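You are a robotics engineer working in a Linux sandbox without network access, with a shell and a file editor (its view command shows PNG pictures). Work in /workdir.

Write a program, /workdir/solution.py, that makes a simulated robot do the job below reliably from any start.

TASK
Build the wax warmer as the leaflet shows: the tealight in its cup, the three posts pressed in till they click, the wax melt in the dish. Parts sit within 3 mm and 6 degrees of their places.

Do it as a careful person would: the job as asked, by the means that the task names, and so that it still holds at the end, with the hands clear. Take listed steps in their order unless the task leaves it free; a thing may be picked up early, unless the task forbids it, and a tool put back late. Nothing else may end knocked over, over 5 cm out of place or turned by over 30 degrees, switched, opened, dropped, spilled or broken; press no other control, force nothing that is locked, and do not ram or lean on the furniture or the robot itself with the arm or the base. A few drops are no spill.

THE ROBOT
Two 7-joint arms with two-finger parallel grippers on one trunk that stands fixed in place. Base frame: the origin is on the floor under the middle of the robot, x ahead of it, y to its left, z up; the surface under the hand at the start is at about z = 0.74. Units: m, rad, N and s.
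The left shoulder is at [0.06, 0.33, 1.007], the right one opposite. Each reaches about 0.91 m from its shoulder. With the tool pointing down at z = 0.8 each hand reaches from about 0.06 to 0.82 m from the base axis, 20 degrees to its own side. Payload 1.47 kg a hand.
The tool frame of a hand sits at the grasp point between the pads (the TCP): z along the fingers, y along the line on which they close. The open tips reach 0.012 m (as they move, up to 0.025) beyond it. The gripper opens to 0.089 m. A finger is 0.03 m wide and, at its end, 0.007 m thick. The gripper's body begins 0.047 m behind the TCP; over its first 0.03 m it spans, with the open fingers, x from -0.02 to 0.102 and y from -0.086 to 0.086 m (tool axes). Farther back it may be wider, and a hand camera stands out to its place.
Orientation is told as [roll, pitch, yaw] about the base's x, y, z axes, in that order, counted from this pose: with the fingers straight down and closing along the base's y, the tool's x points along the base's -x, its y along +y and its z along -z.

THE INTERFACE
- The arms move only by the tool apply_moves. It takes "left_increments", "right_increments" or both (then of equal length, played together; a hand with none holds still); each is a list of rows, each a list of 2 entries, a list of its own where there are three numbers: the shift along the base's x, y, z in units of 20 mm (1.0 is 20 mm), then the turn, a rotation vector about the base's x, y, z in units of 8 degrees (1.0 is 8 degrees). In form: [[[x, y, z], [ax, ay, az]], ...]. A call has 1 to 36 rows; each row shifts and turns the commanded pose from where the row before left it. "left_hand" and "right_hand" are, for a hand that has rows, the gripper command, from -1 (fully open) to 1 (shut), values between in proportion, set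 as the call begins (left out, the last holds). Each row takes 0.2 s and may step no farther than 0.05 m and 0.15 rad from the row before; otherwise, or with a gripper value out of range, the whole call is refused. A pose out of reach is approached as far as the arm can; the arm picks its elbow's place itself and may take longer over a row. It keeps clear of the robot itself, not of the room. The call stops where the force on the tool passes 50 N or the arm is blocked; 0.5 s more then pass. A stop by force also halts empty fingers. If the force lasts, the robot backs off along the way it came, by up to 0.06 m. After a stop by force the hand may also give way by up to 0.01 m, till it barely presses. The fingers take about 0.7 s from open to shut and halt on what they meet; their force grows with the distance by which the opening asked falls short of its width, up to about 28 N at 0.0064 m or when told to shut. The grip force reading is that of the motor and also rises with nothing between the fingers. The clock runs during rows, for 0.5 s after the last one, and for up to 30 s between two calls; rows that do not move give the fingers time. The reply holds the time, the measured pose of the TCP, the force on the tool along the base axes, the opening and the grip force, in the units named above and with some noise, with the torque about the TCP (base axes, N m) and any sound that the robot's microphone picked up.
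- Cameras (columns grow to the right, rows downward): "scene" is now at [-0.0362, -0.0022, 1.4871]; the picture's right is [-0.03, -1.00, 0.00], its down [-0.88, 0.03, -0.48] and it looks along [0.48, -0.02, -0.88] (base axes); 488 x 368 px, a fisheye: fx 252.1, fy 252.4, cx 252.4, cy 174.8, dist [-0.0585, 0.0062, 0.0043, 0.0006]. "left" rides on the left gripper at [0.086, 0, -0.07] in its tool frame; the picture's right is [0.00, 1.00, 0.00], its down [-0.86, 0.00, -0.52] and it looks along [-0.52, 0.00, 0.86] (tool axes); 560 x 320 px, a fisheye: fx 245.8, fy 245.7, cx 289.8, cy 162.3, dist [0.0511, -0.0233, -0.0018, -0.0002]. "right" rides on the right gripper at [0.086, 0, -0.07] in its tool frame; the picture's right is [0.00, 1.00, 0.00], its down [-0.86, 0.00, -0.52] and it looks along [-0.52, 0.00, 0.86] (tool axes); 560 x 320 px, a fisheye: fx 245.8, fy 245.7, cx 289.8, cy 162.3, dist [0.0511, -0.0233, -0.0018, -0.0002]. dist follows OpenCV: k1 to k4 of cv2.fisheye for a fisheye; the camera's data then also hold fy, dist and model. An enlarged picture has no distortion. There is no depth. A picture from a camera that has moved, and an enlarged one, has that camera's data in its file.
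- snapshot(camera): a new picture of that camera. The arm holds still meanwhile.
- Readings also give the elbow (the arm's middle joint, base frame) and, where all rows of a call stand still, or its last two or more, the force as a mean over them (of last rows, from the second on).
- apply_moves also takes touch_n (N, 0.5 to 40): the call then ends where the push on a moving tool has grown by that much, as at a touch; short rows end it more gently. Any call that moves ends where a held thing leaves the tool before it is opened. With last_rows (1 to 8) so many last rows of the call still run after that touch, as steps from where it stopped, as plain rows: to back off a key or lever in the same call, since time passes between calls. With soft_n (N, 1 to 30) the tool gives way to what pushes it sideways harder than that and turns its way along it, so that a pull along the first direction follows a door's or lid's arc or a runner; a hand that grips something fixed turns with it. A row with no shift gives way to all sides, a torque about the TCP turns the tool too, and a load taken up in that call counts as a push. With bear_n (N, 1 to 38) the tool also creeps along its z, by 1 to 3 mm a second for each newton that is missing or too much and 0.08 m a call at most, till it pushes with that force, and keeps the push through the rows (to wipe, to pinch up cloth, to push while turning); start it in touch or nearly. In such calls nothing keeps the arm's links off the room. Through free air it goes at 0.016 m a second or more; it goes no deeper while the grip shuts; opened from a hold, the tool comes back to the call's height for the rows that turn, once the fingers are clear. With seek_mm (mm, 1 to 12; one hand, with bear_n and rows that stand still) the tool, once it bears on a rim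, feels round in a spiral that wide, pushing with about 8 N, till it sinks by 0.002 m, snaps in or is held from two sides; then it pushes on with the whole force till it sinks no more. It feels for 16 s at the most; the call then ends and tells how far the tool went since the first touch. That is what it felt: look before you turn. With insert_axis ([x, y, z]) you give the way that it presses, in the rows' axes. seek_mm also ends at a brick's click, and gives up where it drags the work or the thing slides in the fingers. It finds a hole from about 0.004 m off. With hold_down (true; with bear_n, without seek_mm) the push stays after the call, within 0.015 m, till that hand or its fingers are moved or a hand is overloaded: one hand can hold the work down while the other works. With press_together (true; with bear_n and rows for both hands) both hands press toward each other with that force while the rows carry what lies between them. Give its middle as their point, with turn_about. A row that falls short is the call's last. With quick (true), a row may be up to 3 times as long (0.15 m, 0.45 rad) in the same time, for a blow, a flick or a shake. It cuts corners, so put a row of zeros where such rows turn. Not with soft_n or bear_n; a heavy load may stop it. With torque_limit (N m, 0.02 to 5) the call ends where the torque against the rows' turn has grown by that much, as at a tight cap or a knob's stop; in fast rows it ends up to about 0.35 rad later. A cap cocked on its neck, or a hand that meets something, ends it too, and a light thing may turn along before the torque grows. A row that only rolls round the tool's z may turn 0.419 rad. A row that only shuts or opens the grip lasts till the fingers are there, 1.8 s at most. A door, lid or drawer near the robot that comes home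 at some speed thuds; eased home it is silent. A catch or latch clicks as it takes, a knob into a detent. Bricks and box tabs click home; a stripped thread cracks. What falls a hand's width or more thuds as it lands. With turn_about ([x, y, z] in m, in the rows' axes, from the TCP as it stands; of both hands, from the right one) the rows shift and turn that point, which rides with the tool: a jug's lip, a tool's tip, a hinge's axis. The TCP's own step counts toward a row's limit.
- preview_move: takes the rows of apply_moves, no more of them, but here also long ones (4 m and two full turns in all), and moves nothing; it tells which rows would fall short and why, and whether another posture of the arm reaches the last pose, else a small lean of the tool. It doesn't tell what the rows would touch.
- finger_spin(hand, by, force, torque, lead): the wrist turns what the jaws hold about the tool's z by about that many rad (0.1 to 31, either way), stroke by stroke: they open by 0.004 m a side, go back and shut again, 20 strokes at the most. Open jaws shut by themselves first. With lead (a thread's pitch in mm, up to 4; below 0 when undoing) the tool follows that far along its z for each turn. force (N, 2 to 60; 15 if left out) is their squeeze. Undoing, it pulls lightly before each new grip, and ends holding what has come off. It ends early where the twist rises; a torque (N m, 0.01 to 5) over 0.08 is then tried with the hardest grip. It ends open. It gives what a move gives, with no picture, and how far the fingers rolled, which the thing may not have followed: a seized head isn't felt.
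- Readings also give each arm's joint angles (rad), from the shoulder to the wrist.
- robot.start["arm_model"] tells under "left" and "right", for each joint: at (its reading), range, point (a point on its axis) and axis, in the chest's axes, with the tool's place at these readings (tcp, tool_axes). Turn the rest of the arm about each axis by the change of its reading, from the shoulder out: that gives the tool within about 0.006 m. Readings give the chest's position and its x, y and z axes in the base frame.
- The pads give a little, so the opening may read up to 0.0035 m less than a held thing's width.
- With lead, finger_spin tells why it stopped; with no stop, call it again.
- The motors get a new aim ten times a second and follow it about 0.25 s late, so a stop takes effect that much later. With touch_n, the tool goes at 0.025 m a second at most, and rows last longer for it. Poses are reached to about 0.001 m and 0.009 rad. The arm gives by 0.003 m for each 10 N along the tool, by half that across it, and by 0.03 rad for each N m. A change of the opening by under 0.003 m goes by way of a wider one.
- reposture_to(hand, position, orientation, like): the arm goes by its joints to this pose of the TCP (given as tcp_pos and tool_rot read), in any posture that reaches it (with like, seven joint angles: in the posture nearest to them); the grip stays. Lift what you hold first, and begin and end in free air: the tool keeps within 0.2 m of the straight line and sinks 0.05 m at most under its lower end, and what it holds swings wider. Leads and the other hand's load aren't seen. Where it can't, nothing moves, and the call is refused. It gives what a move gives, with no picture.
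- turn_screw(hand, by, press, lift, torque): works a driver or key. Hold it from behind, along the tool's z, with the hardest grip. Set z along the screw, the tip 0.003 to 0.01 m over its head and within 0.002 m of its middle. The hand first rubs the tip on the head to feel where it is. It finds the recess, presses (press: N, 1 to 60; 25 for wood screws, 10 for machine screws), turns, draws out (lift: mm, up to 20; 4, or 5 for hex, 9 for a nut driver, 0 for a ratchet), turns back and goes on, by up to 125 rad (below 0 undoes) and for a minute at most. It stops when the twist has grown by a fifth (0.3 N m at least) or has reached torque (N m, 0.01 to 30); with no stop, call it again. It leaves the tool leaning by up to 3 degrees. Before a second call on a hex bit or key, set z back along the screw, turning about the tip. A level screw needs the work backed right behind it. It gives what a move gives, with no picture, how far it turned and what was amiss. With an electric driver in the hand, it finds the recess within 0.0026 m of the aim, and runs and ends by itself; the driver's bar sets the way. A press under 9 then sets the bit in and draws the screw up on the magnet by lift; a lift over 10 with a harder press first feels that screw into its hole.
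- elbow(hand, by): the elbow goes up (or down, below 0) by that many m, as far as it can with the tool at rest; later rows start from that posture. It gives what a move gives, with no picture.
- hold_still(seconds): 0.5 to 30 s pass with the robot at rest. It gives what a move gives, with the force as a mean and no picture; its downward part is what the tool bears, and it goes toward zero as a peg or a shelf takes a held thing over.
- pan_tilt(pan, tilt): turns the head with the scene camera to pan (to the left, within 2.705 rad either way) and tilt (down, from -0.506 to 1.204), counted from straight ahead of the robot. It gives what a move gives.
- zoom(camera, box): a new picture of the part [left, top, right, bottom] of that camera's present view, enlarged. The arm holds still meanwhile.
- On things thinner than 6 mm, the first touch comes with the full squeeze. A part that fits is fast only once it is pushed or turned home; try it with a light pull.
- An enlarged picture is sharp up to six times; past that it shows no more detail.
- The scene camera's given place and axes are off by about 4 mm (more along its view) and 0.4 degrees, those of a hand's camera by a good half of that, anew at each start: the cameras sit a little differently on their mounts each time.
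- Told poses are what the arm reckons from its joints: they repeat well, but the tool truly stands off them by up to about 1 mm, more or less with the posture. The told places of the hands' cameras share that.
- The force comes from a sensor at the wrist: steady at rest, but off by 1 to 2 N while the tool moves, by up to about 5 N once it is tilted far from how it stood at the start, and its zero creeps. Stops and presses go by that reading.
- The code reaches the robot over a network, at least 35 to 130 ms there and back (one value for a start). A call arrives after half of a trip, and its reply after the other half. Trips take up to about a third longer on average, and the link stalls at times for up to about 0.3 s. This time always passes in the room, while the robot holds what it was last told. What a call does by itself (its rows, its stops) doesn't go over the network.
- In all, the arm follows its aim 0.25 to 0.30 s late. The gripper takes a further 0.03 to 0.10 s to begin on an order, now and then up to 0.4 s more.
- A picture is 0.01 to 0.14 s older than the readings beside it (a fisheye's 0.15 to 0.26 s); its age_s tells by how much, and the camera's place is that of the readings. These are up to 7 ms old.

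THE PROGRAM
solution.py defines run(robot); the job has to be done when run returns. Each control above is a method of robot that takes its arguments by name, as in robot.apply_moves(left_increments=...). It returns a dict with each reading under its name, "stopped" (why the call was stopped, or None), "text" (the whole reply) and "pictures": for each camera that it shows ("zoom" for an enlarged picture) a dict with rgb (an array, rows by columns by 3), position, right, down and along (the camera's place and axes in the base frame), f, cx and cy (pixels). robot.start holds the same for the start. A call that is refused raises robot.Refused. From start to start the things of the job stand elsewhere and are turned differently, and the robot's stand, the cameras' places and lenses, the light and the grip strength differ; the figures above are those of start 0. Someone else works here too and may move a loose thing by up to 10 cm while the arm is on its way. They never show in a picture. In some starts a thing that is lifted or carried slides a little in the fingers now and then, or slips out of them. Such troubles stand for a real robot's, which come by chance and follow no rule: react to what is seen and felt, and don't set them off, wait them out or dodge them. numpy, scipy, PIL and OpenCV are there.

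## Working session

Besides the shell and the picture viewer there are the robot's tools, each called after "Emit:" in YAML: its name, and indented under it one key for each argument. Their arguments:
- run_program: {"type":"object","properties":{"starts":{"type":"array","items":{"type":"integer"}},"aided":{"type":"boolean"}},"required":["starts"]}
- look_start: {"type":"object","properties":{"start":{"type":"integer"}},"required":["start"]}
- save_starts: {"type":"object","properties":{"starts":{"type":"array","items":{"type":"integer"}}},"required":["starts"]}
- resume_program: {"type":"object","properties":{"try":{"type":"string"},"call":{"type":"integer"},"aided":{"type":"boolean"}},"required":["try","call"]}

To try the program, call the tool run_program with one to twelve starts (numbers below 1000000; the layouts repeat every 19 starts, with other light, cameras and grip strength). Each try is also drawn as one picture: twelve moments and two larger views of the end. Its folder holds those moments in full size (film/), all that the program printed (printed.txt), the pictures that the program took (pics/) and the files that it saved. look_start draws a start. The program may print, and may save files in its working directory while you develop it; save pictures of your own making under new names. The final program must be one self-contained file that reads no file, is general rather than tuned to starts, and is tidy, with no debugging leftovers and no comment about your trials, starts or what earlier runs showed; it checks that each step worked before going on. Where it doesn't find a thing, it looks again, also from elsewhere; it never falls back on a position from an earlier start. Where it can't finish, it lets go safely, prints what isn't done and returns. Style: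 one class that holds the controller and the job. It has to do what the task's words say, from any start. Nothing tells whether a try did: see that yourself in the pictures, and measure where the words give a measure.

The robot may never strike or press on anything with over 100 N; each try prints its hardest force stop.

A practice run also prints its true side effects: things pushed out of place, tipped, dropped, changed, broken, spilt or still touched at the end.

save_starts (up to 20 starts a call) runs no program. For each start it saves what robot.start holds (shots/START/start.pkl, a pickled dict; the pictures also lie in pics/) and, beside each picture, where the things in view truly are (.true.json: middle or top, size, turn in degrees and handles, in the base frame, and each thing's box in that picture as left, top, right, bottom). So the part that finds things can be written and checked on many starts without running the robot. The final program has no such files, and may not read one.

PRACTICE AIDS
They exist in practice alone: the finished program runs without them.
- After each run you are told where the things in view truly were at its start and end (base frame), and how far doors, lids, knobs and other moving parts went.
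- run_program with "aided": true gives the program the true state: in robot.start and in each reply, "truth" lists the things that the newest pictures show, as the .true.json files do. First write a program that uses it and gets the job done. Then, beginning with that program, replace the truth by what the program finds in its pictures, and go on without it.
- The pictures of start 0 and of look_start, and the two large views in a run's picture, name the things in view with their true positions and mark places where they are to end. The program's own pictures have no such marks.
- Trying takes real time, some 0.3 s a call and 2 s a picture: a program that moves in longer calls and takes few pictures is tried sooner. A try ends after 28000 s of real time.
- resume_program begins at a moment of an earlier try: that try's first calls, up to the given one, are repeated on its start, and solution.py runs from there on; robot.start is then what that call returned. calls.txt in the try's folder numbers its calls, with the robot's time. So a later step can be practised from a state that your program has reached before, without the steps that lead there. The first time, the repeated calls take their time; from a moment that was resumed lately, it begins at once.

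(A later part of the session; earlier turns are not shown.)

```bash
cd /workdir && cat src/d_fit.py src/e_find.py
```

```text
# ---------------------------------------------------------------------------- fitting shapes to pictures

def edge_strength(change, colour):
    """From 0 to 1: how much a change per pixel looks like an edge; hue counts more than shade."""
    shade = np.sum(change * unit(colour + 8), axis=-1) ** 2
    hue = np.sum(change ** 2, axis=-1) - shade
    contrast = np.sqrt(shade + 9 * np.maximum(hue, 0)) / (np.linalg.norm(colour, axis=-1) + 40)
    return contrast ** 1.5 / (contrast ** 1.5 + 0.05 ** 1.5)


def screened(view, points):
    """Which points are hidden from the view by other things."""
    hidden = np.zeros(len(points), bool)
    for screen in view.screens:
        hidden |= screen(points, view.frame[:3, 3])
    return hidden


def seen_edges(shape, frame, view):
    """The part's edge points that the view shows: base-frame points, pixels and pixel normals."""
    eye = view.frame[:3, 3]
    points, tangents = outline(shape, transform(inverse(frame), eye))
    points, tangents = transform(frame, points), tangents @ frame[:3, :3].T
    pixels = project(view, points)
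    shows = in_picture(view, pixels) & ~screened(view, points)
    along = unit(project(view, points + 1e-4 * tangents) - pixels)
    return points[shows], pixels[shows], along[shows][:, ::-1] * (1, -1)


def edge_peaks(view, pixels, normals, reach):
    """Offsets and strengths of the picture's edges along each normal, within reach pixels."""
    steps = np.arange(-reach - 2, reach + 3)
    sideways = (normals[:, ::-1] * (1, -1))[:, None, None] * np.array([-3, -1.5, 0, 1.5, 3])[:, None]
    line = pixels[:, None] + steps[:, None] * normals[:, None]
    colours = sample(view.rgb, line[:, :, None] + sideways).mean(axis=2)
    change = (colours[:, 2:] - colours[:, :-2]) / 2
    strength = edge_strength(change, ndimage.uniform_filter1d(colours, 9, axis=1)[:, 1:-1])
    before, middle, after = strength[:, :-2], strength[:, 1:-1], strength[:, 2:]
    peak = (middle >= before) & (middle > after)
    fraction = np.clip((after - before) / (2 * (2 * middle - before - after) + 1e-9), -0.5, 0.5)
    return steps[2:-2] + fraction, middle * peak


def freedom(shift, turn, axes=np.eye(3)):
    """Columns of shift and turn (mm and degrees, along the axes) by which a guess may be off."""
    sizes = np.concatenate([np.broadcast_to(shift, 3) * MM, np.radians(np.broadcast_to(turn, 3))])
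    return np.kron(np.eye(2), axes) * sizes


def twisted(frame, twist, pivot):
    return pose(pivot + twist[:3], twist[3:]) @ pose(-pivot) @ frame


def refine(shape, start, view, leeway, prior=None, pivot=None, widths=(6, 3, 1.5, 1)):
    """Fits a pose to the edges of a view. Gives the pose and the share of its edges found."""
    prior = start if prior is None else prior
    anchor = np.zeros(3) if pivot is None else transform(inverse(prior), pivot)
    stiffness = np.linalg.inv(leeway @ leeway.T)
    frame, score = start, 0.0
    for width in widths:
        points, pixels, normals = seen_edges(shape, frame, view)
        if len(points) < 15:
            return frame, 0.0
        offsets, strengths = edge_peaks(view, pixels, normals, int(2.5 * width) + 2)
        slope = np.stack([np.sum((project(view, points + 1e-5 * axis) - pixels) * normals, axis=1) / 1e-5
                          for axis in np.eye(3)], axis=1)
        middle = transform(frame, anchor)
        jacobian = np.hstack([slope, np.cross(points - middle, slope)])
        moved = np.concatenate([middle - transform(prior, anchor), difference(prior, frame)[1]])
        twist = np.zeros(6)
        for spread in width * np.geomspace(1, 0.6, 6):
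            match = strengths ** 2 * np.exp(-0.5 * ((offsets - (jacobian @ twist)[:, None]) / spread) ** 2)
            total = match.sum(axis=1) + 1e-9
            weighted = jacobian.T * (total / (total + 0.1) / (3 * spread ** 2 + 1))
            twist = np.linalg.solve(weighted @ jacobian + stiffness,
                                    weighted @ ((match * offsets).sum(axis=1) / total) - stiffness @ moved)
        frame = twisted(frame, twist, middle)
        misses = (offsets - (jacobian @ twist)[:, None]) / max(0.8, 0.25 * MM / pixel_size(view, points[0]))
        score = float(np.mean(np.max(strengths * np.exp(-0.5 * misses ** 2), axis=1)))
    return frame, score


# ---------------------------------------------------------------------------- finding things

CELL = 0.002
CHART_LEVEL = TABLE_Z + BOARD_THICKNESS / 2
CHART_CORNER = np.array([0.2, -0.9])
CHART_CELLS = CHART_CORNER + CELL * np.moveaxis(np.mgrid[:440, :900], 0, -1)

# The ways a part may rest: its tilts, by how much a guess may be turned (degrees), and a handicap.
ROUND_STANCES = [([0, 12, 24], 8, 0), ([38, 52, 90], 8, 0.08), ([150, 166, 180], 8, 0.08)]
STANCES = {"base": [([0], (0.3, 0.3, 5), 0)],
           "ring": [([0, 13], 8, 0), ([23, 32, 42], 8, 0.04)],
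           "post": [([0, 5], 1.5, 0), ([90], (1, 1, 7), 0.06), ([30, 45, 58, 70, 80, 102], 7, 0.1)]}


def likeness(tint, kind):
    """From 0 to 1: how well tints suit a part. Glazed parts may also mirror the lamp."""
    middle, tolerance = np.float32(KINDS[kind].colour)
    alike = 1 / (1 + np.sum(((tint - middle) / tolerance) ** 6, axis=-1))
    return np.maximum(alike, 0.5 * (tint[..., 2] > 5.5)) if kind in ("cup", "dish") else alike


@cache
def extent(kind):
    """The radius and the height of a part."""
    return np.max([solid.profile.max(axis=0) + (np.hypot(*solid.at[:2]), solid.at[2]) for solid in SHAPES[kind]], axis=0)


def middle_of(kind):
    return UP * extent(kind)[1] / 2


def size_of(kind):
    """The radius of the ball round a part's middle that holds it."""
    return np.hypot(*extent(kind) / (1, 2))


@cache
def turns_of(step):
    return np.array([yawed(turn) for turn in range(0, 360, step)])


@cache
def skin(kind):
    """Points spread over a part's surface."""
    points = []
    for solid in SHAPES[kind]:
        for low, high in zip(solid.profile, np.roll(solid.profile, -1, axis=0)):
            for radius, height in np.linspace(low, high, int(np.linalg.norm(high - low) / 0.008 + 0.8), endpoint=False):
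                turns = np.linspace(0, 2 * np.pi, int(radius / 0.0012), endpoint=False)
                points += [solid.at + (radius * np.cos(turn), radius * np.sin(turn), height) for turn in turns]
    return np.array(points)


def attitudes(kind, tilts):
    """Turned poses, close enough together that one of them is near any with such a tilt."""
    spins = range(0, {"base": 360, "ring": 120}.get(kind, 1), 10)
    for tilt in tilts:
        count = int(1 + np.sin(np.radians(tilt)) * size_of(kind) / 0.0013)
        for azimuth, spin in product(np.linspace(0, 360, count, endpoint=False), spins):
            yield yawed(azimuth) @ pose(turn=(0, -np.radians(tilt), 0)) @ yawed(spin) @ pose(-middle_of(kind))


def lowest_point(kind, frame):
    return transform(frame, skin(kind))[:, 2].min()


def resting_guesses(kind, tilts, eye, point, level):
    """Poses of a part that rests on a level with its middle on the ray to a point."""
    for attitude in attitudes(kind, tilts):
        height = level - lowest_point(kind, attitude)
        yield shifted(attitude, eye + (point - eye) * (height - eye[2]) / (point[2] - eye[2]))


def evidence_maps(view, kind, scale):
    """A shrunk picture's edges by their direction in eight maps, and a ninth of the part's colour."""
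    small = cv2.resize(view.rgb, None, fx=scale, fy=scale, interpolation=cv2.INTER_AREA)
    down, across = np.gradient(small, axis=(0, 1))
    colour = cv2.blur(small, (5, 5))
    edges = [edge_strength(0.6 * (across * np.cos(turn) + down * np.sin(turn)), colour)
             for turn in np.arange(8) * np.pi / 8]
    maps = [cv2.GaussianBlur(cv2.dilate(np.maximum(edges[k] - edges[k - 4], 0), None), (0, 0), 0.8) for k in range(8)]
    return np.float32(maps + [likeness(tints(small), kind)])


def colour_share(kind, shape, frame, view):
    """How much of a part has its colour, leaving out what other solids of the shape cover."""
    points = transform(frame, skin(kind))
    pixels = project(view, points)
    covered = shape_screen(shape[len(SHAPES[kind]):], frame)(points, view.frame[:3, 3])
    shows = in_picture(view, pixels) & ~screened(view, points) & ~covered
    share = float(likeness(tints(sample(view.rgb, pixels[shows])), kind).mean()) if shows.any() else 0.0
    only_tin_shows = kind == "tealight" and transform(inverse(frame), view.frame[:3, 3])[2] < 0.05
    return max(share, 0.3) if only_tin_shows else share


def votes_for(kind, shape, guesses, view, reach):
    """For each guessed pose: how well it suits the view when slid by up to reach, and the slid pose."""
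    size = pixel_size(view, guesses[0][:3, 3])
    scale = min(1.0, size / (0.8 * MM))
    span = int(reach / size * scale)
    maps = np.pad(evidence_maps(view, kind, scale), ((0, 0), (span, span), (span, span)))
    windows = np.lib.stride_tricks.sliding_window_view(maps, (2 * span + 1,) * 2, axis=(1, 2))
    for guess in guesses:
        _, pixels, normals = seen_edges(shape, guess, view)
        inner = project(view, transform(guess, skin(kind)[::3]))
        inner = inner[in_picture(view, inner)]
        if len(pixels) < 15 or not len(inner):
            yield 0.0, guess
            continue
        layers = np.round(np.arctan2(normals[:, 1], normals[:, 0]) * 8 / np.pi).astype(int) % 8
        pixels, inner = (((spots + 0.5) * scale).astype(int) for spots in (pixels, inner))
        votes = (windows[layers, pixels[:, 1], pixels[:, 0]].mean(axis=0)
                 + 0.5 * windows[8, inner[:, 1], inner[:, 0]].mean(axis=0))
        row, column = np.unravel_index(votes.argmax(), votes.shape)
        slide = view.frame[:3, :2] @ (column - span, row - span) * size / scale
        ray = unit(guess[:3, 3] + slide - view.frame[:3, 3])
        yield votes.max(), shifted(guess, slide - ray * slide[2] / min(ray[2], -0.3))


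def search(kind, guesses, view, reach, leeway, shape=None):
    """Slides the guessed poses over the view and refines the best. Gives a pose and its score."""
    guesses, shape = list(guesses), shape or SHAPES[kind]
    widths = np.geomspace(max(2.5, 2 * MM / pixel_size(view, guesses[0][:3, 3])), 1, 5)
    fits = []
    for _, guess in sorted(votes_for(kind, shape, guesses, view, reach), key=lambda entry: -entry[0])[:4]:
        frame, score = refine(shape, guess, view, leeway, widths=widths)
        fits.append((frame, score * min(1.0, 0.3 + 1.4 * colour_share(kind, shape, frame, view))))
    return max(fits, key=lambda entry: entry[1])


def evidence(shape, frame, view, score):
    """How much of a view a pose explains: more edges found count for more."""
    return len(seen_edges(shape, frame, view)[0]) * max(score - 0.25, 0.01 * score)


def locate(kind, shape, view, point, reach, level=CHART_LEVEL):
    """A part's pose and score near a point. It counts as fallen only on clearly more evidence."""
    options = [(shape, *stance) for stance in STANCES.get(kind, ROUND_STANCES)]
    if kind == "post" and level == CHART_LEVEL:
        options.insert(0, (shape + SHAPES["holder"], *STANCES[kind][0]))
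    fits = []
    for shape, tilts, turn, handicap in options:
        guesses = resting_guesses(kind, tilts, view.frame[:3, 3], point, level)
        frame, score = search(kind, guesses, view, reach, freedom((6, 6, 3), turn), shape)
        fits.append((evidence(shape, frame, view, score - handicap), frame, score - handicap))
        if fits[0][2] > 0.6:
            break
    return max(fits, key=lambda entry: entry[0])[1:]


def triangulate(kind, frame, first, second):
    """Settles from a second view what the first leaves open: distance, lean, and which end is which."""
    middle = transform(frame, middle_of(kind))
    ray = unit(middle - first.frame[:3, 3])
    across = unit(np.cross(ray, frame[:3, 2]))
    leeway = freedom((1, 1, 5), (5, 2, 2), np.stack([across, np.cross(ray, across), ray], axis=1))
    fits = []
    for flip in (0, np.pi):
        guesses = [twisted(frame, np.append(ray * depth, across * (flip + swing)), middle)
                   for depth, swing in product(np.arange(-24, 25, 4) * MM, np.radians(np.arange(-24, 25, 6)))]
        fit, score = search(kind, guesses, second, 0.004, leeway)
        refit, rescore = search(kind, [fit], first, 0.004, freedom(2, 2))
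        total = evidence(SHAPES[kind], fit, second, score) + evidence(SHAPES[kind], refit, first, rescore)
        fits.append((total * (1 - 0.01 * flip) * (0.8 if fit[2, 2] < -0.3 else 1), fit, score))
    return max(fits, key=lambda entry: entry[0])[1:]


def rested(kind, frame, view, levels, tolerance):
    """The pose slid along the line of sight onto the nearest of the levels, if one is near."""
    tilt = angle(frame[:3, 2], UP)
    if abs(tilt - 90) < 3:
        frame = pointed(frame @ pose(middle_of(kind)), unit(frame[:3, 2] * (1, 1, 0))) @ pose(-middle_of(kind))
    levels = [TABLE_Z] if 12 < tilt < 27 else levels
    rise = min((level - lowest_point(kind, frame) for level in levels), key=abs)
    ray = transform(frame, middle_of(kind)) - view.frame[:3, 3]
    return shifted(frame, ray * rise / ray[2]) if abs(rise) < tolerance else frame


LAST = []  # DEBUG
def held_pose(kind, expected, own, side):
    """A held part's pose from two views. It may have sunk, or been pushed up or swung, between the pads."""
    shape, axes, pivot = SHAPES[kind], own.tool[:3, :3], transform(own.tool, UP * 0.015)
    downward = unit(axes[:, 1] * axes[2, 1] - UP)
    deepest = 0.006 + 1.2 * SLIDE * extent(kind)[1]
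    slides = list(product(np.r_[0:deepest:0.002, -0.002:-deepest / 2:-0.002], (0, -0.003, 0.003), range(-20, 21, 4)))
    guesses = [twisted(expected, np.append(sunk * downward + aside * np.cross(downward, axes[:, 1]),
                                           np.radians(swing) * axes[:, 1]), pivot) for sunk, aside, swing in slides]
    doubts = np.array([0.03 * bool(sunk) + 0.06 * bool(aside) + 0.05 * bool(swing) + 0.004 * abs(swing)
                       for sunk, aside, swing in slides])
    votes = np.sum([[vote for vote, _ in votes_for(kind, shape, guesses, view, reach)]
                    for view, reach in ((own, 0), (side, 0.001))], axis=0)
    fits, leeway = [], freedom((0.8, 0.5, 0.8), (0.6, 1, 0.6), axes)
    for k in {slides.index((0, 0, 0)), *np.argsort(doubts / 2 - votes)[:12]}:
        frame, score = refine(shape, guesses[k], own, leeway, pivot=pivot)
        fits.append((score + refine(shape, frame, side, leeway, widths=(3, 1.5, 1))[1] - doubts[k], frame))
        fits[-1] += (f"{score:.2f} {fits[-1][0]:.2f} {slides[k][0] / MM:.0f},{slides[k][1] / MM:.0f},{slides[k][2]}",)  # DEBUG
    LAST[:] = [max(fits, key=lambda entry: entry[0])[2]]  # DEBUG
    return max(fits, key=lambda entry: entry[0])[1]


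def most_central(views, point):
    """The enlarged view that has the point nearest to its middle."""
    return min((view for view in views if view.dist is None),
               key=lambda view: np.linalg.norm(project(view, point) - len(view.rgb) / 2))


def chart(views):
    """The tints that the views show, laid out on the table; later views cover earlier ones."""
    points = np.dstack([CHART_CELLS, np.full(CHART_CELLS.shape[:2], CHART_LEVEL)])
    result = np.zeros(points.shape, np.float32)
    for view in views:
        pixels = project(view, points)
        shows = in_picture(view, pixels)
        result[shows] = tints(sample(view.rgb, pixels)[shows])
    return result


def disc(diameter):
    return cv2.getStructuringElement(cv2.MORPH_ELLIPSE, (int(diameter / CELL) | 1,) * 2)


def patches(mask, width):
    """The regions of a chart's mask that are at least so wide, with their gaps and holes closed."""
    filled = np.uint8(ndimage.binary_fill_holes(cv2.morphologyEx(np.uint8(mask), cv2.MORPH_CLOSE, disc(0.006))))
    return cv2.morphologyEx(filled, cv2.MORPH_OPEN, disc(width))


def covered_by(parts, eye):
    """The chart's cells that these parts hide from the eye."""
    mask = np.zeros(CHART_CELLS.shape[:2], np.uint8)
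    for part in parts:
        if part.frame is not None:
            rays = transform(part.frame, skin(part.kind)) - eye
            cells = ((eye + rays * (CHART_LEVEL - eye[2]) / rays[:, 2:])[:, :2] - CHART_CORNER) / CELL
            cv2.fillConvexPoly(mask, cv2.convexHull(np.int32(cells[:, ::-1] + 0.5)), 1)
    return mask > 0


def relief(tint, covered):
    """How high the fixtures on the table may stand: cork boards, cloth, and white card or basket."""
    smooth = cv2.GaussianBlur(tint, (0, 0), 1.5)
    redder = (smooth - np.median(smooth[60:300, 250:650], axis=(0, 1))) @ (1, 0.5, -0.1)
    boards = patches((redder > 0.085) & (redder < 0.25), 0.08)
    for contour in cv2.findContours(boards, cv2.RETR_EXTERNAL, cv2.CHAIN_APPROX_SIMPLE)[0]:
        cv2.fillConvexPoly(boards, np.int32(np.round(cv2.boxPoints(cv2.minAreaRect(contour)))), 1)
    heights = BOARD_THICKNESS * cv2.erode(boards, None)
    white = (tint[..., 1] < 0.22) & (np.abs(tint[..., 0] - 0.04) < 0.12) & (tint[..., 2] > 4.3)
    for mask, tallest in ((tint[..., 0] < -0.15, 0.045), (white & ~covered, 0.27)):
        region = ndimage.binary_dilation(patches(mask, 0.16), iterations=28, mask=patches(mask, 0.065))
        inside = CELL * ndimage.distance_transform_edt(region)
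        heights = np.maximum(heights, np.minimum(0.02 + 2.2 * inside, tallest) * region)
    return TABLE_Z + heights


def likely_spots(tint, kind, allowed, count):
    """The chart's places where a patch of the part's colour and size stands out the most."""
    size = max(SHAPES[kind][0].profile[:, 0].max(), 0.012) / CELL
    alike = likeness(tint, kind)
    standing_out = cv2.GaussianBlur(alike, (0, 0), 0.6 * size) - 0.7 * cv2.GaussianBlur(alike, (0, 0), 1.5 * size)
    peaks = (standing_out == ndimage.maximum_filter(standing_out, int(0.05 / CELL))) & (standing_out > 0.03) & allowed
    return CHART_CELLS[peaks][np.argsort(-standing_out[peaks])[:count]]
```

```bash
cd /workdir && cat src/f_arm.py; sed -n 1,330p src/g_job.py
```

```text
# ---------------------------------------------------------------------------- the arm

def make_arm(model, chest):
    axes = np.array(model["axis"]) @ chest[:3, :3].T
    return Record(axes=unit(axes), points=transform(chest, model["point"]), at=np.array(model["at"]),
                  limits=np.array(model["range"]),
                  tool=chest @ pose(model["tcp"], Rotation.from_matrix(np.transpose(model["tool_axes"])).as_matrix()))


def arm_state(arm, joints):
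    """The tool's pose and the Jacobian at these joint angles."""
    turns = Rotation.from_rotvec(arm.axes * (joints - arm.at)[:, None]).as_matrix()
    frame, axes, points = np.eye(4), [], []
    for turn, axis, point in zip(turns, arm.axes, arm.points):
        axes.append(frame[:3, :3] @ axis)
        points.append(transform(frame, point))
        frame = frame @ pose(point - turn @ point, turn)
    tool = frame @ arm.tool
    return tool, np.hstack([np.cross(axes, tool[:3, 3] - points), axes]).T


def joints_for(arm, joints, goal):
    """The joint angles nearest to the given ones that reach a nearby pose, or None."""
    for _ in range(8):
        tool, jacobian = arm_state(arm, joints)
        miss = np.concatenate(difference(tool, goal))
        if np.linalg.norm(miss) < 1e-3:
            return joints
        joints = joints + jacobian.T @ np.linalg.solve(jacobian @ jacobian.T + 1e-4 * np.eye(6), miss)
    return None


def steps_along(path, shift, turn=0.14):
    """The poses that lead along a path in steps of at most this shift and turn."""
    for start, end in zip(path, path[1:]):
        length, swing = np.linalg.norm(difference(start, end), axis=1)
        count = int(np.ceil(max(length / shift, swing / turn) - 1e-6))
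        yield from (between(start, end, (k + 1) / count) for k in range(count))


def joints_after(arm, joints, path):
    """The joint angles at a path's end, or None if it leads near a limit or a straight joint."""
    for goal in steps_along(path, 0.06, 0.25):
        joints = joints_for(arm, joints, goal)
        if joints is None or joints[3] < 0.5 or joints[5] < 0.2:
            return None
        if np.any(joints < arm.limits[:, 0] + 0.1) or np.any(joints > arm.limits[:, 1] - 0.1):
            return None
    return joints


def strain(arm, tools):
    """How awkward tool poses are for an arm: stretched, cramped, leaning, twisted or across the body."""
    fingers, reach = tools[..., :3, 2], tools[..., :3, 3] - arm.points[0]
    wrist = reach - 0.247 * fingers
    stretch, across = np.linalg.norm(wrist, axis=-1), np.abs(wrist[..., 1])
    lean = np.degrees(np.arccos(np.clip(-fingers[..., 2], -1, 1)))
    twist = np.degrees(np.arccos(np.clip(np.sum(unit(np.cross(reach, UP)) * tools[..., :3, 1], axis=-1), -1, 1)))
    cost = (np.maximum(np.abs(stretch - 0.5) - 0.14, 0) / 0.04) ** 2 + (lean / 25) ** 2 + (twist / 70) ** 2
    return np.where((stretch < 0.725) & (across < 0.55) & (lean < 65), cost + (across / 0.45) ** 2, np.inf)


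# ---------------------------------------------------------------------------- the gripper

WIDEST = 0.0888
CAMERA_MOUNT = pose((0.0855, 0, -0.0701), Rotation.from_euler("xyz", (-31.14, 0, 90), degrees=True).as_matrix())
FINGER_EDGES = np.array([[(14.3, 45.8, 10.4), (14.7, 50.4, 10.7)], [(11, 45.27, 11.8), (-11, 45.27, 11.8)],
                         [(-14.9, 44.64, 7), (-14.9, 44.63, -20)], [(15.9, 51.25, 7), (15.9, 51.26, -3)]]) * MM


def open_finger_outline():
    ends = np.concatenate([FINGER_EDGES, FINGER_EDGES * (1, -1, 1)])
    return (np.linspace(ends[:, 0], ends[:, 1], 14, axis=1).reshape(-1, 3),
            np.repeat(unit(ends[:, 1] - ends[:, 0]), 14, axis=0))


def tip_reach(opening):
    """How far the fingertips reach beyond the TCP."""
    return np.sqrt(0.055 ** 2 - (opening / 2 - 0.0089) ** 2) - 0.03


def finger_boxes(opening):
    """Corners of the pads, their backs and the knuckles in the tool frame."""
    inner, tip = opening / 2 / MM, tip_reach(opening) / MM
    boxes = np.array([[(-15.5, inner, tip - 41), (15.5, inner + 7, tip)],
                      [(-8.5, inner + 7, tip - 45), (8.5, inner + 14, tip - 8)],
                      [(-14, inner, tip - 70), (14, inner + 20, tip - 35)]]) * MM
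    return [np.sort(box * (1, side, 1), axis=0) for box in boxes for side in (1, -1)]


def box_skin(low, high, spacing):
    grid = np.stack(np.meshgrid(*[np.linspace(a, b, int((b - a) / spacing) + 2) for a, b in zip(low, high)]), axis=-1)
    return grid[np.any(np.isclose(grid, low) | np.isclose(grid, high), axis=-1)]


@cache
def pad_points(opening):
    return np.concatenate([box_skin(*box, 0.004) for box in finger_boxes(opening)[:2]])


def body_boxes(opening):
    """Corners of the linkage, the body, its plug and the camera in the tool frame."""
    linkage = 58 + 0.35 * opening / MM
    return list(np.array([[(-20, -linkage, -80), (20, linkage, -42)], [(-37, -52, -250), (37, 52, -47)],
                          [(-62, -20, -125), (-32, 20, -80)], [(37, -20, -100), (107, 20, -57)]]) * MM)


@cache
def gripper_points(opening):
    """Points on the fingers and, with a margin, on the rest of the gripper."""
    return np.concatenate([pad_points(opening)] + [box_skin(*box, 0.007) for box in finger_boxes(opening)[2:]]
                          + [box_skin(low - 0.005, high + 0.005, 0.011) for low, high in body_boxes(opening)])


def gripper_screen(tool, opening):
    def hides(points, eye):
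        points, eye = transform(inverse(tool), points), transform(inverse(tool), eye)
        spans = [span_in_box(*box, points, unit(eye - points)) for box in finger_boxes(opening) + body_boxes(opening)[:2]]
        return np.any([leave > enter for enter, leave in spans], axis=0)
    return hides


def shape_screen(shape, frame):
    return lambda points, eye: behind_shape(shape, transform(inverse(frame), points), transform(inverse(frame), eye))


def upright_grasps(kind, tips):
    """Tool poses in a part's frame that come from its top side, and what speaks against each."""
    width = KINDS[kind].width * MM
    slants = [(0, 7), (0, -7)] + [(pitch, 0) for pitch in (0, 15, 30, 40, 50, -15, -30, -40, -50)]
    for (rank, tip), (pitch, offset) in product(enumerate(tips), slants):
        tool = hand_pose((0, 0, 0), 0, pitch)
        corner = np.clip(-pitch * (0.3 if kind == "post" else 0.6), -11, 11) * MM
        contact = transform(tool, (corner - offset * MM, 0, tip_reach(width) - 0.004))
        lowest = transform(tool, pad_points(width))[:, 2].min()
        yield shifted(tool, (-contact[0], 0, tip * MM - lowest)), 2.0 * rank + 0.3 * bool(offset)


def fallen_grasps(kind):
    """Grasps for a round part that lies on its top or on its side."""
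    for grasp, cost in upright_grasps(kind, (5, 9, 14)):
        yield pose(2 * middle_of(kind), (np.pi, 0, 0)) @ grasp, cost + 4.0
    for pitch in (70, 90, 110, -70, -90):
        yield hand_pose(middle_of(kind), 0, pitch) @ pose(UP * (0.006 - tip_reach(KINDS[kind].width * MM))), 4.0


def lying_post_grasps():
    """Grasps whose fingertips reach no farther than the far side of the post."""
    for (rank, height), pitch in product(enumerate((62, 44, 24, 8)), (60, 75, 90, 105, 120, -35, -45, -60, -90)):
        tool, side = hand_pose((0, 0, 0), 0, pitch), np.sign(pitch)
        pads = transform(tool, pad_points(0.01)) * (side, 1, 1)
        axis = pads[:, 0].max() - 4.2 * MM
        yield shifted(tool, (-side * axis, 0, height * MM - pads[pads[:, 0] > axis, 2].mean())), 5.0 + 2.0 * rank


@cache
def grasps(kind):
    """All grasps round a part that touch it with the pads alone, and their costs."""
    width = KINDS[kind].width * MM
    sideways = [*upright_grasps(kind, KINDS[kind].tips),
                *(lying_post_grasps() if kind == "post" else fallen_grasps(kind))]
    points = np.concatenate([gripper_points(width + play) for play in (0.003, 0.01)])
    valid = [(turn @ grasp, cost) for (grasp, cost), turn in product(sideways, turns_of(15))
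             if distance_to(SHAPES[kind], transform(turn @ grasp, points)).min() > 0.7 * MM]
    return tuple(np.array(column) for column in zip(*valid))


def look_poses(arm, target, distance):
    """Tool poses, the easiest first, whose camera sees the target at a slant and clear of the fingers."""
    reach = target - arm.points[0]
    tools = []
    for turn, (lean, slant) in product(range(-120, 121, 30), ((0, -28), (45, 26), (55, 42))):
        heading = np.degrees(np.arctan2(reach[1], reach[0])) + turn
        tool = hand_pose(target - distance * hand_pose(target, heading, slant)[:3, 2], heading, lean)
        tools.append(tool @ pose(-CAMERA_MOUNT[:3, 3]))
    return sorted(tools, key=lambda tool: float(strain(arm, tool)))


# ---------------------------------------------------------------------------- the controller and the job

HANDS = {"left": 1, "right": -1}
ORDER = ("cup", "tealight", "post", "post", "post", "ring", "dish", "melt")
SEATS = {"cup": [(0, 0, 26)], "tealight": [(0, 0, 29.4)], "post": triple(44, 26.3), "ring": [(0, 0, 104.3)],
         "dish": [(0, 0, 107.3)], "melt": [(0, 0, 118.3)]}
LIKELY, FOUND, CERTAIN = 0.25, 0.33, 0.42  # scores of a fit
APPROACH = 0.025
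CRUISING_Z = TABLE_Z + 0.047
TRIES = 9


class Setback(Exception):
    """A step didn't work out; the message says how."""


class WaxWarmerJob:
    def __init__(self, robot):
        self.robot = robot
        self.readings = dict(robot.start)
        chest = pose(robot.start["chest position"], np.transpose(robot.start["chest axes"]))
        self.arms = {hand: make_arm(robot.start["arm_model"][hand], chest) for hand in HANDS}
        self.aim = {hand: self.tool(hand) for hand in HANDS}
        self.bias = {hand: np.zeros(3) for hand in HANDS}
        self.cameras = {name: make_camera(robot.start["pictures"][name]) for name in ("scene", *HANDS)}
        self.parked = set()
        self.sounds = ""
        self.relief = np.full(CHART_CELLS.shape[:2], TABLE_Z)
        self.base, *self.parts = (Record(kind=kind, frame=None, seat=None, pressed=False, decoys=[], failed=[])
                                  for kind in ("base", *ORDER))
        self.base_is_lost = True
        self.holders = []

    # ------------------------------------------------------------------------ moving

    def call(self, control, **arguments):
        try:
            reply = getattr(self.robot, control)(**arguments)
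        except self.robot.Refused as refusal:
            raise Setback(f"{control} was refused: {refusal}") from refusal
        self.readings.update(reply)
        self.sounds += str(reply.get("heard") or "")
        return reply

    def tool(self, hand):
        turn = Rotation.from_euler("xyz", self.readings[f"{hand}_tool_rot"]).as_matrix() @ np.diag([-1, 1, -1])
        return pose(self.readings[f"{hand}_tcp_pos"], turn)

    def opening(self, hand):
        return self.readings[f"{hand}_grip_width"]

    def can_follow(self, hand, path):
        joints = np.array(self.readings[f"{hand}_joint angles"])
        return joints_after(self.arms[hand], joints, [self.aim[hand], *path]) is not None

    def move(self, hand, path, step=0.04, opening=None, touch=None):
        """Leads the tool along a path. Tells whether it got there without touching anything."""
        poses = [self.aim[hand], *steps_along([self.aim[hand]] + [shifted(goal, -self.bias[hand]) for goal in path], step)]
        poses += [poses[-1]] * (2 if path else 5)
        options = {} if touch is None else {"touch_n": touch}
        if opening is not None:
            options[f"{hand}_hand"] = float(np.clip(1 - 2 * opening / WIDEST, -1, 1))
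        for first in range(0, len(poses) - 1, 36):
            leg = poses[first:first + 37]
            rows = [[(shift / 0.02).tolist(), (np.degrees(turn) / 8).tolist()] for shift, turn in map(difference, leg, leg[1:])]
            stopped = self.call("apply_moves", **{f"{hand}_increments": rows}, **options)["stopped"]
            if stopped:
                self.aim[hand] = self.tool(hand)
                if touch is None or "left the tool" in stopped:
                    raise Setback(stopped)
                return False
            self.aim[hand] = leg[-1]
        if touch is None:
            miss = np.linalg.norm(difference(self.aim[hand], self.tool(hand))[0])
            self.aim[hand] = between(self.aim[hand], self.tool(hand), 0.25 if miss < 0.002 else 1)
            if miss > 0.008 and path:
                raise Setback(f"the {hand} hand fell short")
        return True

    def follow(self, hand, arch, goal, step, opening=None):
        """Rises to an arch, goes along it and sinks to the goal, resting at the corners so as not to cut them."""
        if arch[0][2, 3] > self.aim[hand][2, 3] + 0.005:
            self.move(hand, arch[:1], step=0.015)
        self.move(hand, arch, step=step, opening=opening)
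        if abs(arch[-1][2, 3] - goal[2, 3]) > 1e-4:
            self.move(hand, [goal], step=0.012)

    def travel(self, hand, goal, opening):
        body = gripper_points(max(opening, round(self.opening(hand), 2)))
        self.follow(hand, self.route(self.aim[hand], goal, body), goal, 0.04, opening)

    def park(self, hand):
        """Brings the arm to a known posture beside the work, out of the scene camera's way."""
        if hand in self.parked:
            return
        goal = hand_pose((0.5, 0.42 * HANDS[hand], 1.08), 0, 35)
        self.bias[hand] = np.zeros(3)
        rise = 1.0 - self.aim[hand][2, 3]
        with suppress(Setback):
            if rise > 0:
                self.move(hand, [shifted(self.aim[hand], UP * min(rise, 0.14)), goal])
        orientation = Rotation.from_matrix(goal[:3, :3] @ np.diag([-1, 1, -1])).as_euler("xyz")
        self.call("reposture_to", hand=hand, position=goal[:3, 3].tolist(), orientation=orientation.tolist(),
                  like=[0, -0.4, 0, 2.3, 0, 0.9, 0])
        self.aim[hand] = self.tool(hand)
        self.parked.add(hand)

    def work_with(self, hand):
        for other in HANDS.keys() - {hand}:
            self.park(other)
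        self.parked.discard(hand)

    # ------------------------------------------------------------------------ what stands where

    def shape_of(self, part):
        """The base's shape includes the parts that are seated on it."""
        seated = [other for other in self.parts if part is self.base and other.seat is not None]
        return sum((placed(SHAPES[other.kind], other.seat) for other in seated), SHAPES[part.kind])

    def middle(self, part):
        return transform(part.frame, middle_of(part.kind))

    def note_pose(self, part, frame):
        """Takes a new pose for a part; what is seated goes along with the base."""
        part.frame = frame
        for other in self.parts:
            if other.seat is not None:
                other.frame = self.base.frame @ pose(other.seat)

    def is_at_base(self, part):
        return (part is not self.base and part.frame is not None
                and np.linalg.norm((self.middle(part) - self.middle(self.base))[:2]) < 0.085)

    def obstacles(self, ignoring=None):
        loose = [part for part in (self.base, *self.parts) if part.frame is not None and part.seat is None]
        return ([(SHAPES["holder"], frame) for frame in self.holders]
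                + [(self.shape_of(part), part.frame) for part in loose if part is not ignoring])

    def floor(self, points):
        cells = np.clip((points[..., :2] - CHART_CORNER) / CELL + 0.5, 0, np.array(self.relief.shape) - 1).astype(int)
        return self.relief[cells[..., 0], cells[..., 1]]

    def is_clear(self, points, ignoring, margin, floor_margin):
        if np.any(points[:, 2] < np.maximum(self.floor(points) + floor_margin, TABLE_Z - MM)):
            return False
        for shape, frame in self.obstacles(ignoring):
            near = points[np.sum((points - frame[:3, 3]) ** 2, axis=1) < 0.16 ** 2]
            if len(near) and distance_to(shape, transform(inverse(frame), near)).min() < margin:
                return False
        return True

    def route(self, start, goal, body, ignoring=None):
        """A straight path for a body of points that arches over whatever stands in its way."""
        line = [start, *steps_along([start, goal], 0.025)]
        lifts = []
        for tool in line:
            points = transform(tool, body)
            heights = np.arange(max(0.0, CRUISING_Z - points[:, 2].min()), 0.25, 0.01)
            lifts.append(next((lift for lift in heights if self.is_clear(points + lift * UP, ignoring, 0.018, 0.012)), 0.25))
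        lifts = ndimage.maximum_filter1d(lifts, 3)
        lifts = np.minimum(np.maximum.accumulate(lifts), np.maximum.accumulate(lifts[::-1])[::-1])
        return [shifted(tool, lift * UP) for tool, lift in zip(line, lifts)]

    # ------------------------------------------------------------------------ looking

    def zoom(self, camera, frame, middle, radius):
        """An enlarged view of the ball round a point, from a camera that stands at that frame."""
        whole = make_view(self.robot.start["pictures"][camera], self.cameras[camera])
        whole.frame = frame
        size = np.array(whole.rgb.shape[1::-1])
        half = min(whole.focal[0] * np.arctan2(radius, np.linalg.norm(middle - frame[:3, 3])), size.min() / 2 - 1)
        centre = np.clip(project(whole, middle), half, size - half)
        reply = self.call("zoom", camera=camera, box=np.concatenate([centre - half, centre + half]).tolist())
        return make_view(reply["pictures"]["zoom"], self.cameras[camera])

    def hand_view(self, hand, middle, radius):
        """Also notes how far the tool, judged by its camera's place, stands off its reading."""
        mount = CAMERA_MOUNT @ self.cameras[hand].correction
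        view = self.zoom(hand, self.tool(hand) @ mount, middle, radius)
        view.tool = view.frame @ inverse(mount)
        view.screens = [gripper_screen(view.tool, self.opening(hand))]
        self.bias[hand] = difference(self.tool(hand), view.tool)[0]
        return view

    def seen_past(self, view, part):
        """The view with everything but the part marked as standing in the way."""
        screens = view.screens + [shape_screen(*thing) for thing in self.obstacles(part)[len(self.holders):]]
        return Record(**{**vars(view), "screens": screens})

    def without_twins(self, view, part):
        """The view with the known parts of the same kind painted out."""
        mask = np.zeros(view.rgb.shape[:2], np.uint8)
        for twin in self.parts:
            if twin.kind == part.kind and twin is not part and twin.frame is not None:
                hull = cv2.convexHull(np.int32(project(view, transform(twin.frame, skin(twin.kind))).clip(-9000, 9000)))
                cv2.fillConvexPoly(mask, hull, 1)
                cv2.polylines(mask, [hull], True, 1, int(np.clip(0.006 / pixel_size(view, self.middle(twin)), 1, 60)))
        painted = cv2.inpaint(np.uint8(view.rgb), mask, 3, cv2.INPAINT_TELEA)
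        return Record(**{**vars(view), "rgb": np.where(mask[..., None], cv2.blur(painted, (7, 7)), view.rgb)})

    def calibrate_hand_camera(self, hand):
        """Finds how the camera truly sits from where it sees the open fingers."""
        self.move(hand, [], opening=WIDEST)
        for _ in range(3):
            reply = self.call("zoom", camera=hand, box=[150, 140, 430, 320])
            view = make_view(reply["pictures"]["zoom"], self.cameras[hand])
            tool = view.frame @ inverse(CAMERA_MOUNT)
            seen, score = refine(open_finger_outline(), tool, view, freedom(3, 0.25), pivot=view.frame[:3, 3],
                                 widths=(24, 16, 8, 4, 2, 1.5, 1, 1))
            self.note("calibrate", hand, score)  # DEBUG
            if score > 0.6:
                self.cameras[hand].correction = inverse(view.frame) @ tool @ inverse(seen) @ view.frame
                return

    def scene_views(self):
        for hand in HANDS:
            self.park(hand)
        whole = make_view(self.call("snapshot", camera="scene")["pictures"]["scene"], self.cameras["scene"])
        middles = [np.array([0.56, side, TABLE_Z]) for side in (0.35, -0.35, 0.0)]
        return [whole] + [self.zoom("scene", whole.frame, middle, 0.29) for middle in middles]

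    def spot(self, part, views, tint, others):
        """Looks for a part wherever the others aren't. Notes its rough pose and tells whether it shows."""
        others = [other for other in others if other is not part and other.frame is not None]
        allowed = (self.relief < TABLE_Z + 0.02) & (np.abs(CHART_CELLS - (0.6, 0)) < (0.36, 0.62)).all(axis=-1)
        allowed &= ~covered_by(others, views[0].frame[:3, 3])
        taken = [self.middle(other) for other in others] + part.decoys
        best_score = FOUND
        for spot in likely_spots(tint, part.kind, allowed, 8):
            point = np.append(spot, CHART_LEVEL)
            view = self.without_twins(most_central(views, point), part)
            frame, score = locate(part.kind, self.shape_of(part), view, point, 0.055 if part.kind == "post" else 0.025)
            middle = transform(frame, middle_of(part.kind))
            if score > best_score and all(np.linalg.norm(middle - other) > 0.025 for other in taken):
                level = self.floor(middle + np.array(triple(10, 0)) * MM).max()
                self.note_pose(part, rested(part.kind, frame, view, [level], 0.02))
                best_score = score
            if best_score > 0.5:
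                break
        self.note("spot", part.kind, best_score, part=part)  # DEBUG
        return best_score > FOUND

    def still_there(self, part, views):
        if part.frame is None or any(np.linalg.norm(decoy - self.middle(part)) < 0.01 for decoy in part.decoys):
            return False
        view = self.seen_past(most_central(views, self.middle(part)), part)
        return search(part.kind, [part.frame], view, 0.008, freedom(2, 2), self.shape_of(part))[1] > FOUND

    def survey(self, wanted):
        """Checks from the head what has moved. Tells whether the wanted part is in view."""
        views = self.scene_views()
        tint = chart(views)
        self.relief = relief(tint, covered_by([self.base], views[0].frame[:3, 3]))
        lost = [part for part in (self.base, *self.parts) if part.seat is None and not self.still_there(part, views)]
        return all([self.spot(part, views, tint, [self.base, *self.parts]) or part is not wanted for part in lost])

    def go_look(self, part, target, distance, unlike=None):
        """Brings a hand to where it has a free view of the target, if need be unlike an earlier view."""
        places = [target] if self.base.frame is None else [target, self.middle(self.base)]
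        hands = sorted(HANDS, key=lambda hand: np.sum(np.linalg.norm(places - self.arms[hand].points[0], axis=1) ** 6))
        for hand, further in product(hands, (0, 0.06)):
            for tool in look_poses(self.arms[hand], target, distance + further):
                view = self.seen_past(Record(frame=tool @ CAMERA_MOUNT, screens=[]), part)
                if unlike and angle(unit(target - view.frame[:3, 3]), unit(target - unlike.frame[:3, 3])) < 35:
                    continue
                if (screened(view, target + np.array(triple(15, 10)) * MM).sum() <= (1 if further else 0)
                        and self.is_clear(transform(tool, gripper_points(WIDEST)), None, 0.02, 0.03)
                        and self.can_follow(hand, [tool])):
                    self.work_with(hand)
                    self.travel(hand, tool, WIDEST)
                    return hand
        raise Setback(f"no hand gets a view of the {part.kind}")

    def inspect(self, part, point, reach=0.03, level=CHART_LEVEL):
        """Measures a part's pose near a point, from two sides unless it plainly stands. Gives the hand used."""
        hand = self.go_look(part, point, reach + (0.19 if part is self.base else 0.17))
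        view = self.without_twins(self.seen_past(self.hand_view(hand, point, size_of(part.kind) + reach), part), part)
        frame, score = locate(part.kind, self.shape_of(part), view, point, reach, level)
        needed = FOUND
        self.note("inspect", hand, part.kind, score, part=Record(kind=part.kind, frame=frame), view=view)  # DEBUG
        if score > LIKELY and (level > CHART_LEVEL or angle(frame[:3, 2], UP) > (2.5 if part.kind == "post" else 27)):
            first, middle = view, transform(frame, middle_of(part.kind))
            hand = self.go_look(part, middle, 0.22, unlike=first)
            view = self.without_twins(self.seen_past(self.hand_view(hand, middle, size_of(part.kind) + 0.03), part), part)
            frame, score = triangulate(part.kind, frame, first, view)
            needed = CERTAIN
            self.note("second", hand, part.kind, score, part=Record(kind=part.kind, frame=frame), view=view)  # DEBUG
        if score < needed or not self.is_clear(transform(frame, skin(part.kind)) + 0.007 * UP, part, -0.003, -1):
            part.decoys = part.decoys[-1:] + [point]
            raise Setback(f"the {part.kind} isn't there")
        self.note_pose(part, rested(part.kind, frame, view, [TABLE_Z, TABLE_Z + BOARD_THICKNESS], 0.0045))
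        return hand

    def leads(self, part):
        """Where to inspect for a part: on the base, where the head sees it, then where a hand does."""
        last = np.array([0.6, 0, TABLE_Z]) if part.frame is None else np.append(self.middle(part)[:2], TABLE_Z)
        if self.is_at_base(part):
            for height in sorted({30, max(30, SEATS[part.kind][0][2])}, reverse=True):
                perch = transform(self.base.frame, UP * height * MM)
                yield perch + UP * 0.02, 0.06, perch[2]
        for _ in range(3):
            if not self.survey(part):
                break
            yield self.middle(part), 0.03, CHART_LEVEL
        part.decoys = []
        grid = [np.array([ahead, side, TABLE_Z]) for ahead, side in product((0.7, 0.45), (0, -0.22, 0.22, -0.44, 0.44))]
        for place in sorted([last, *grid], key=lambda place: np.linalg.norm(place - last)):
            with suppress(Setback):
                view = self.hand_view(self.go_look(part, place, 0.3), place, 0.2)
                if self.spot(part, [view], chart([view]), [other for other in self.parts if other.kind == part.kind]):
                    self.forget_mistaken(part)
                    yield self.middle(part), 0.04, CHART_LEVEL

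    def forget_mistaken(self, part):
        """Forgets the places of other parts that this one was taken for from afar."""
        for other in self.parts:
            if other.kind != part.kind and other.seat is None and other.frame is not None:
                if np.linalg.norm(self.middle(other) - self.middle(part)) < size_of(other.kind) + 0.008 < 0.05:
                    other.frame = None

    def find(self, part):
        """Looks for a part till a hand has seen it from close by. Gives that hand."""
        for lead in self.leads(part):
            with suppress(Setback):
                return self.inspect(part, *lead)
        raise Setback(f"the {part.kind} is nowhere to be seen")

    def base_in(self, view):
```

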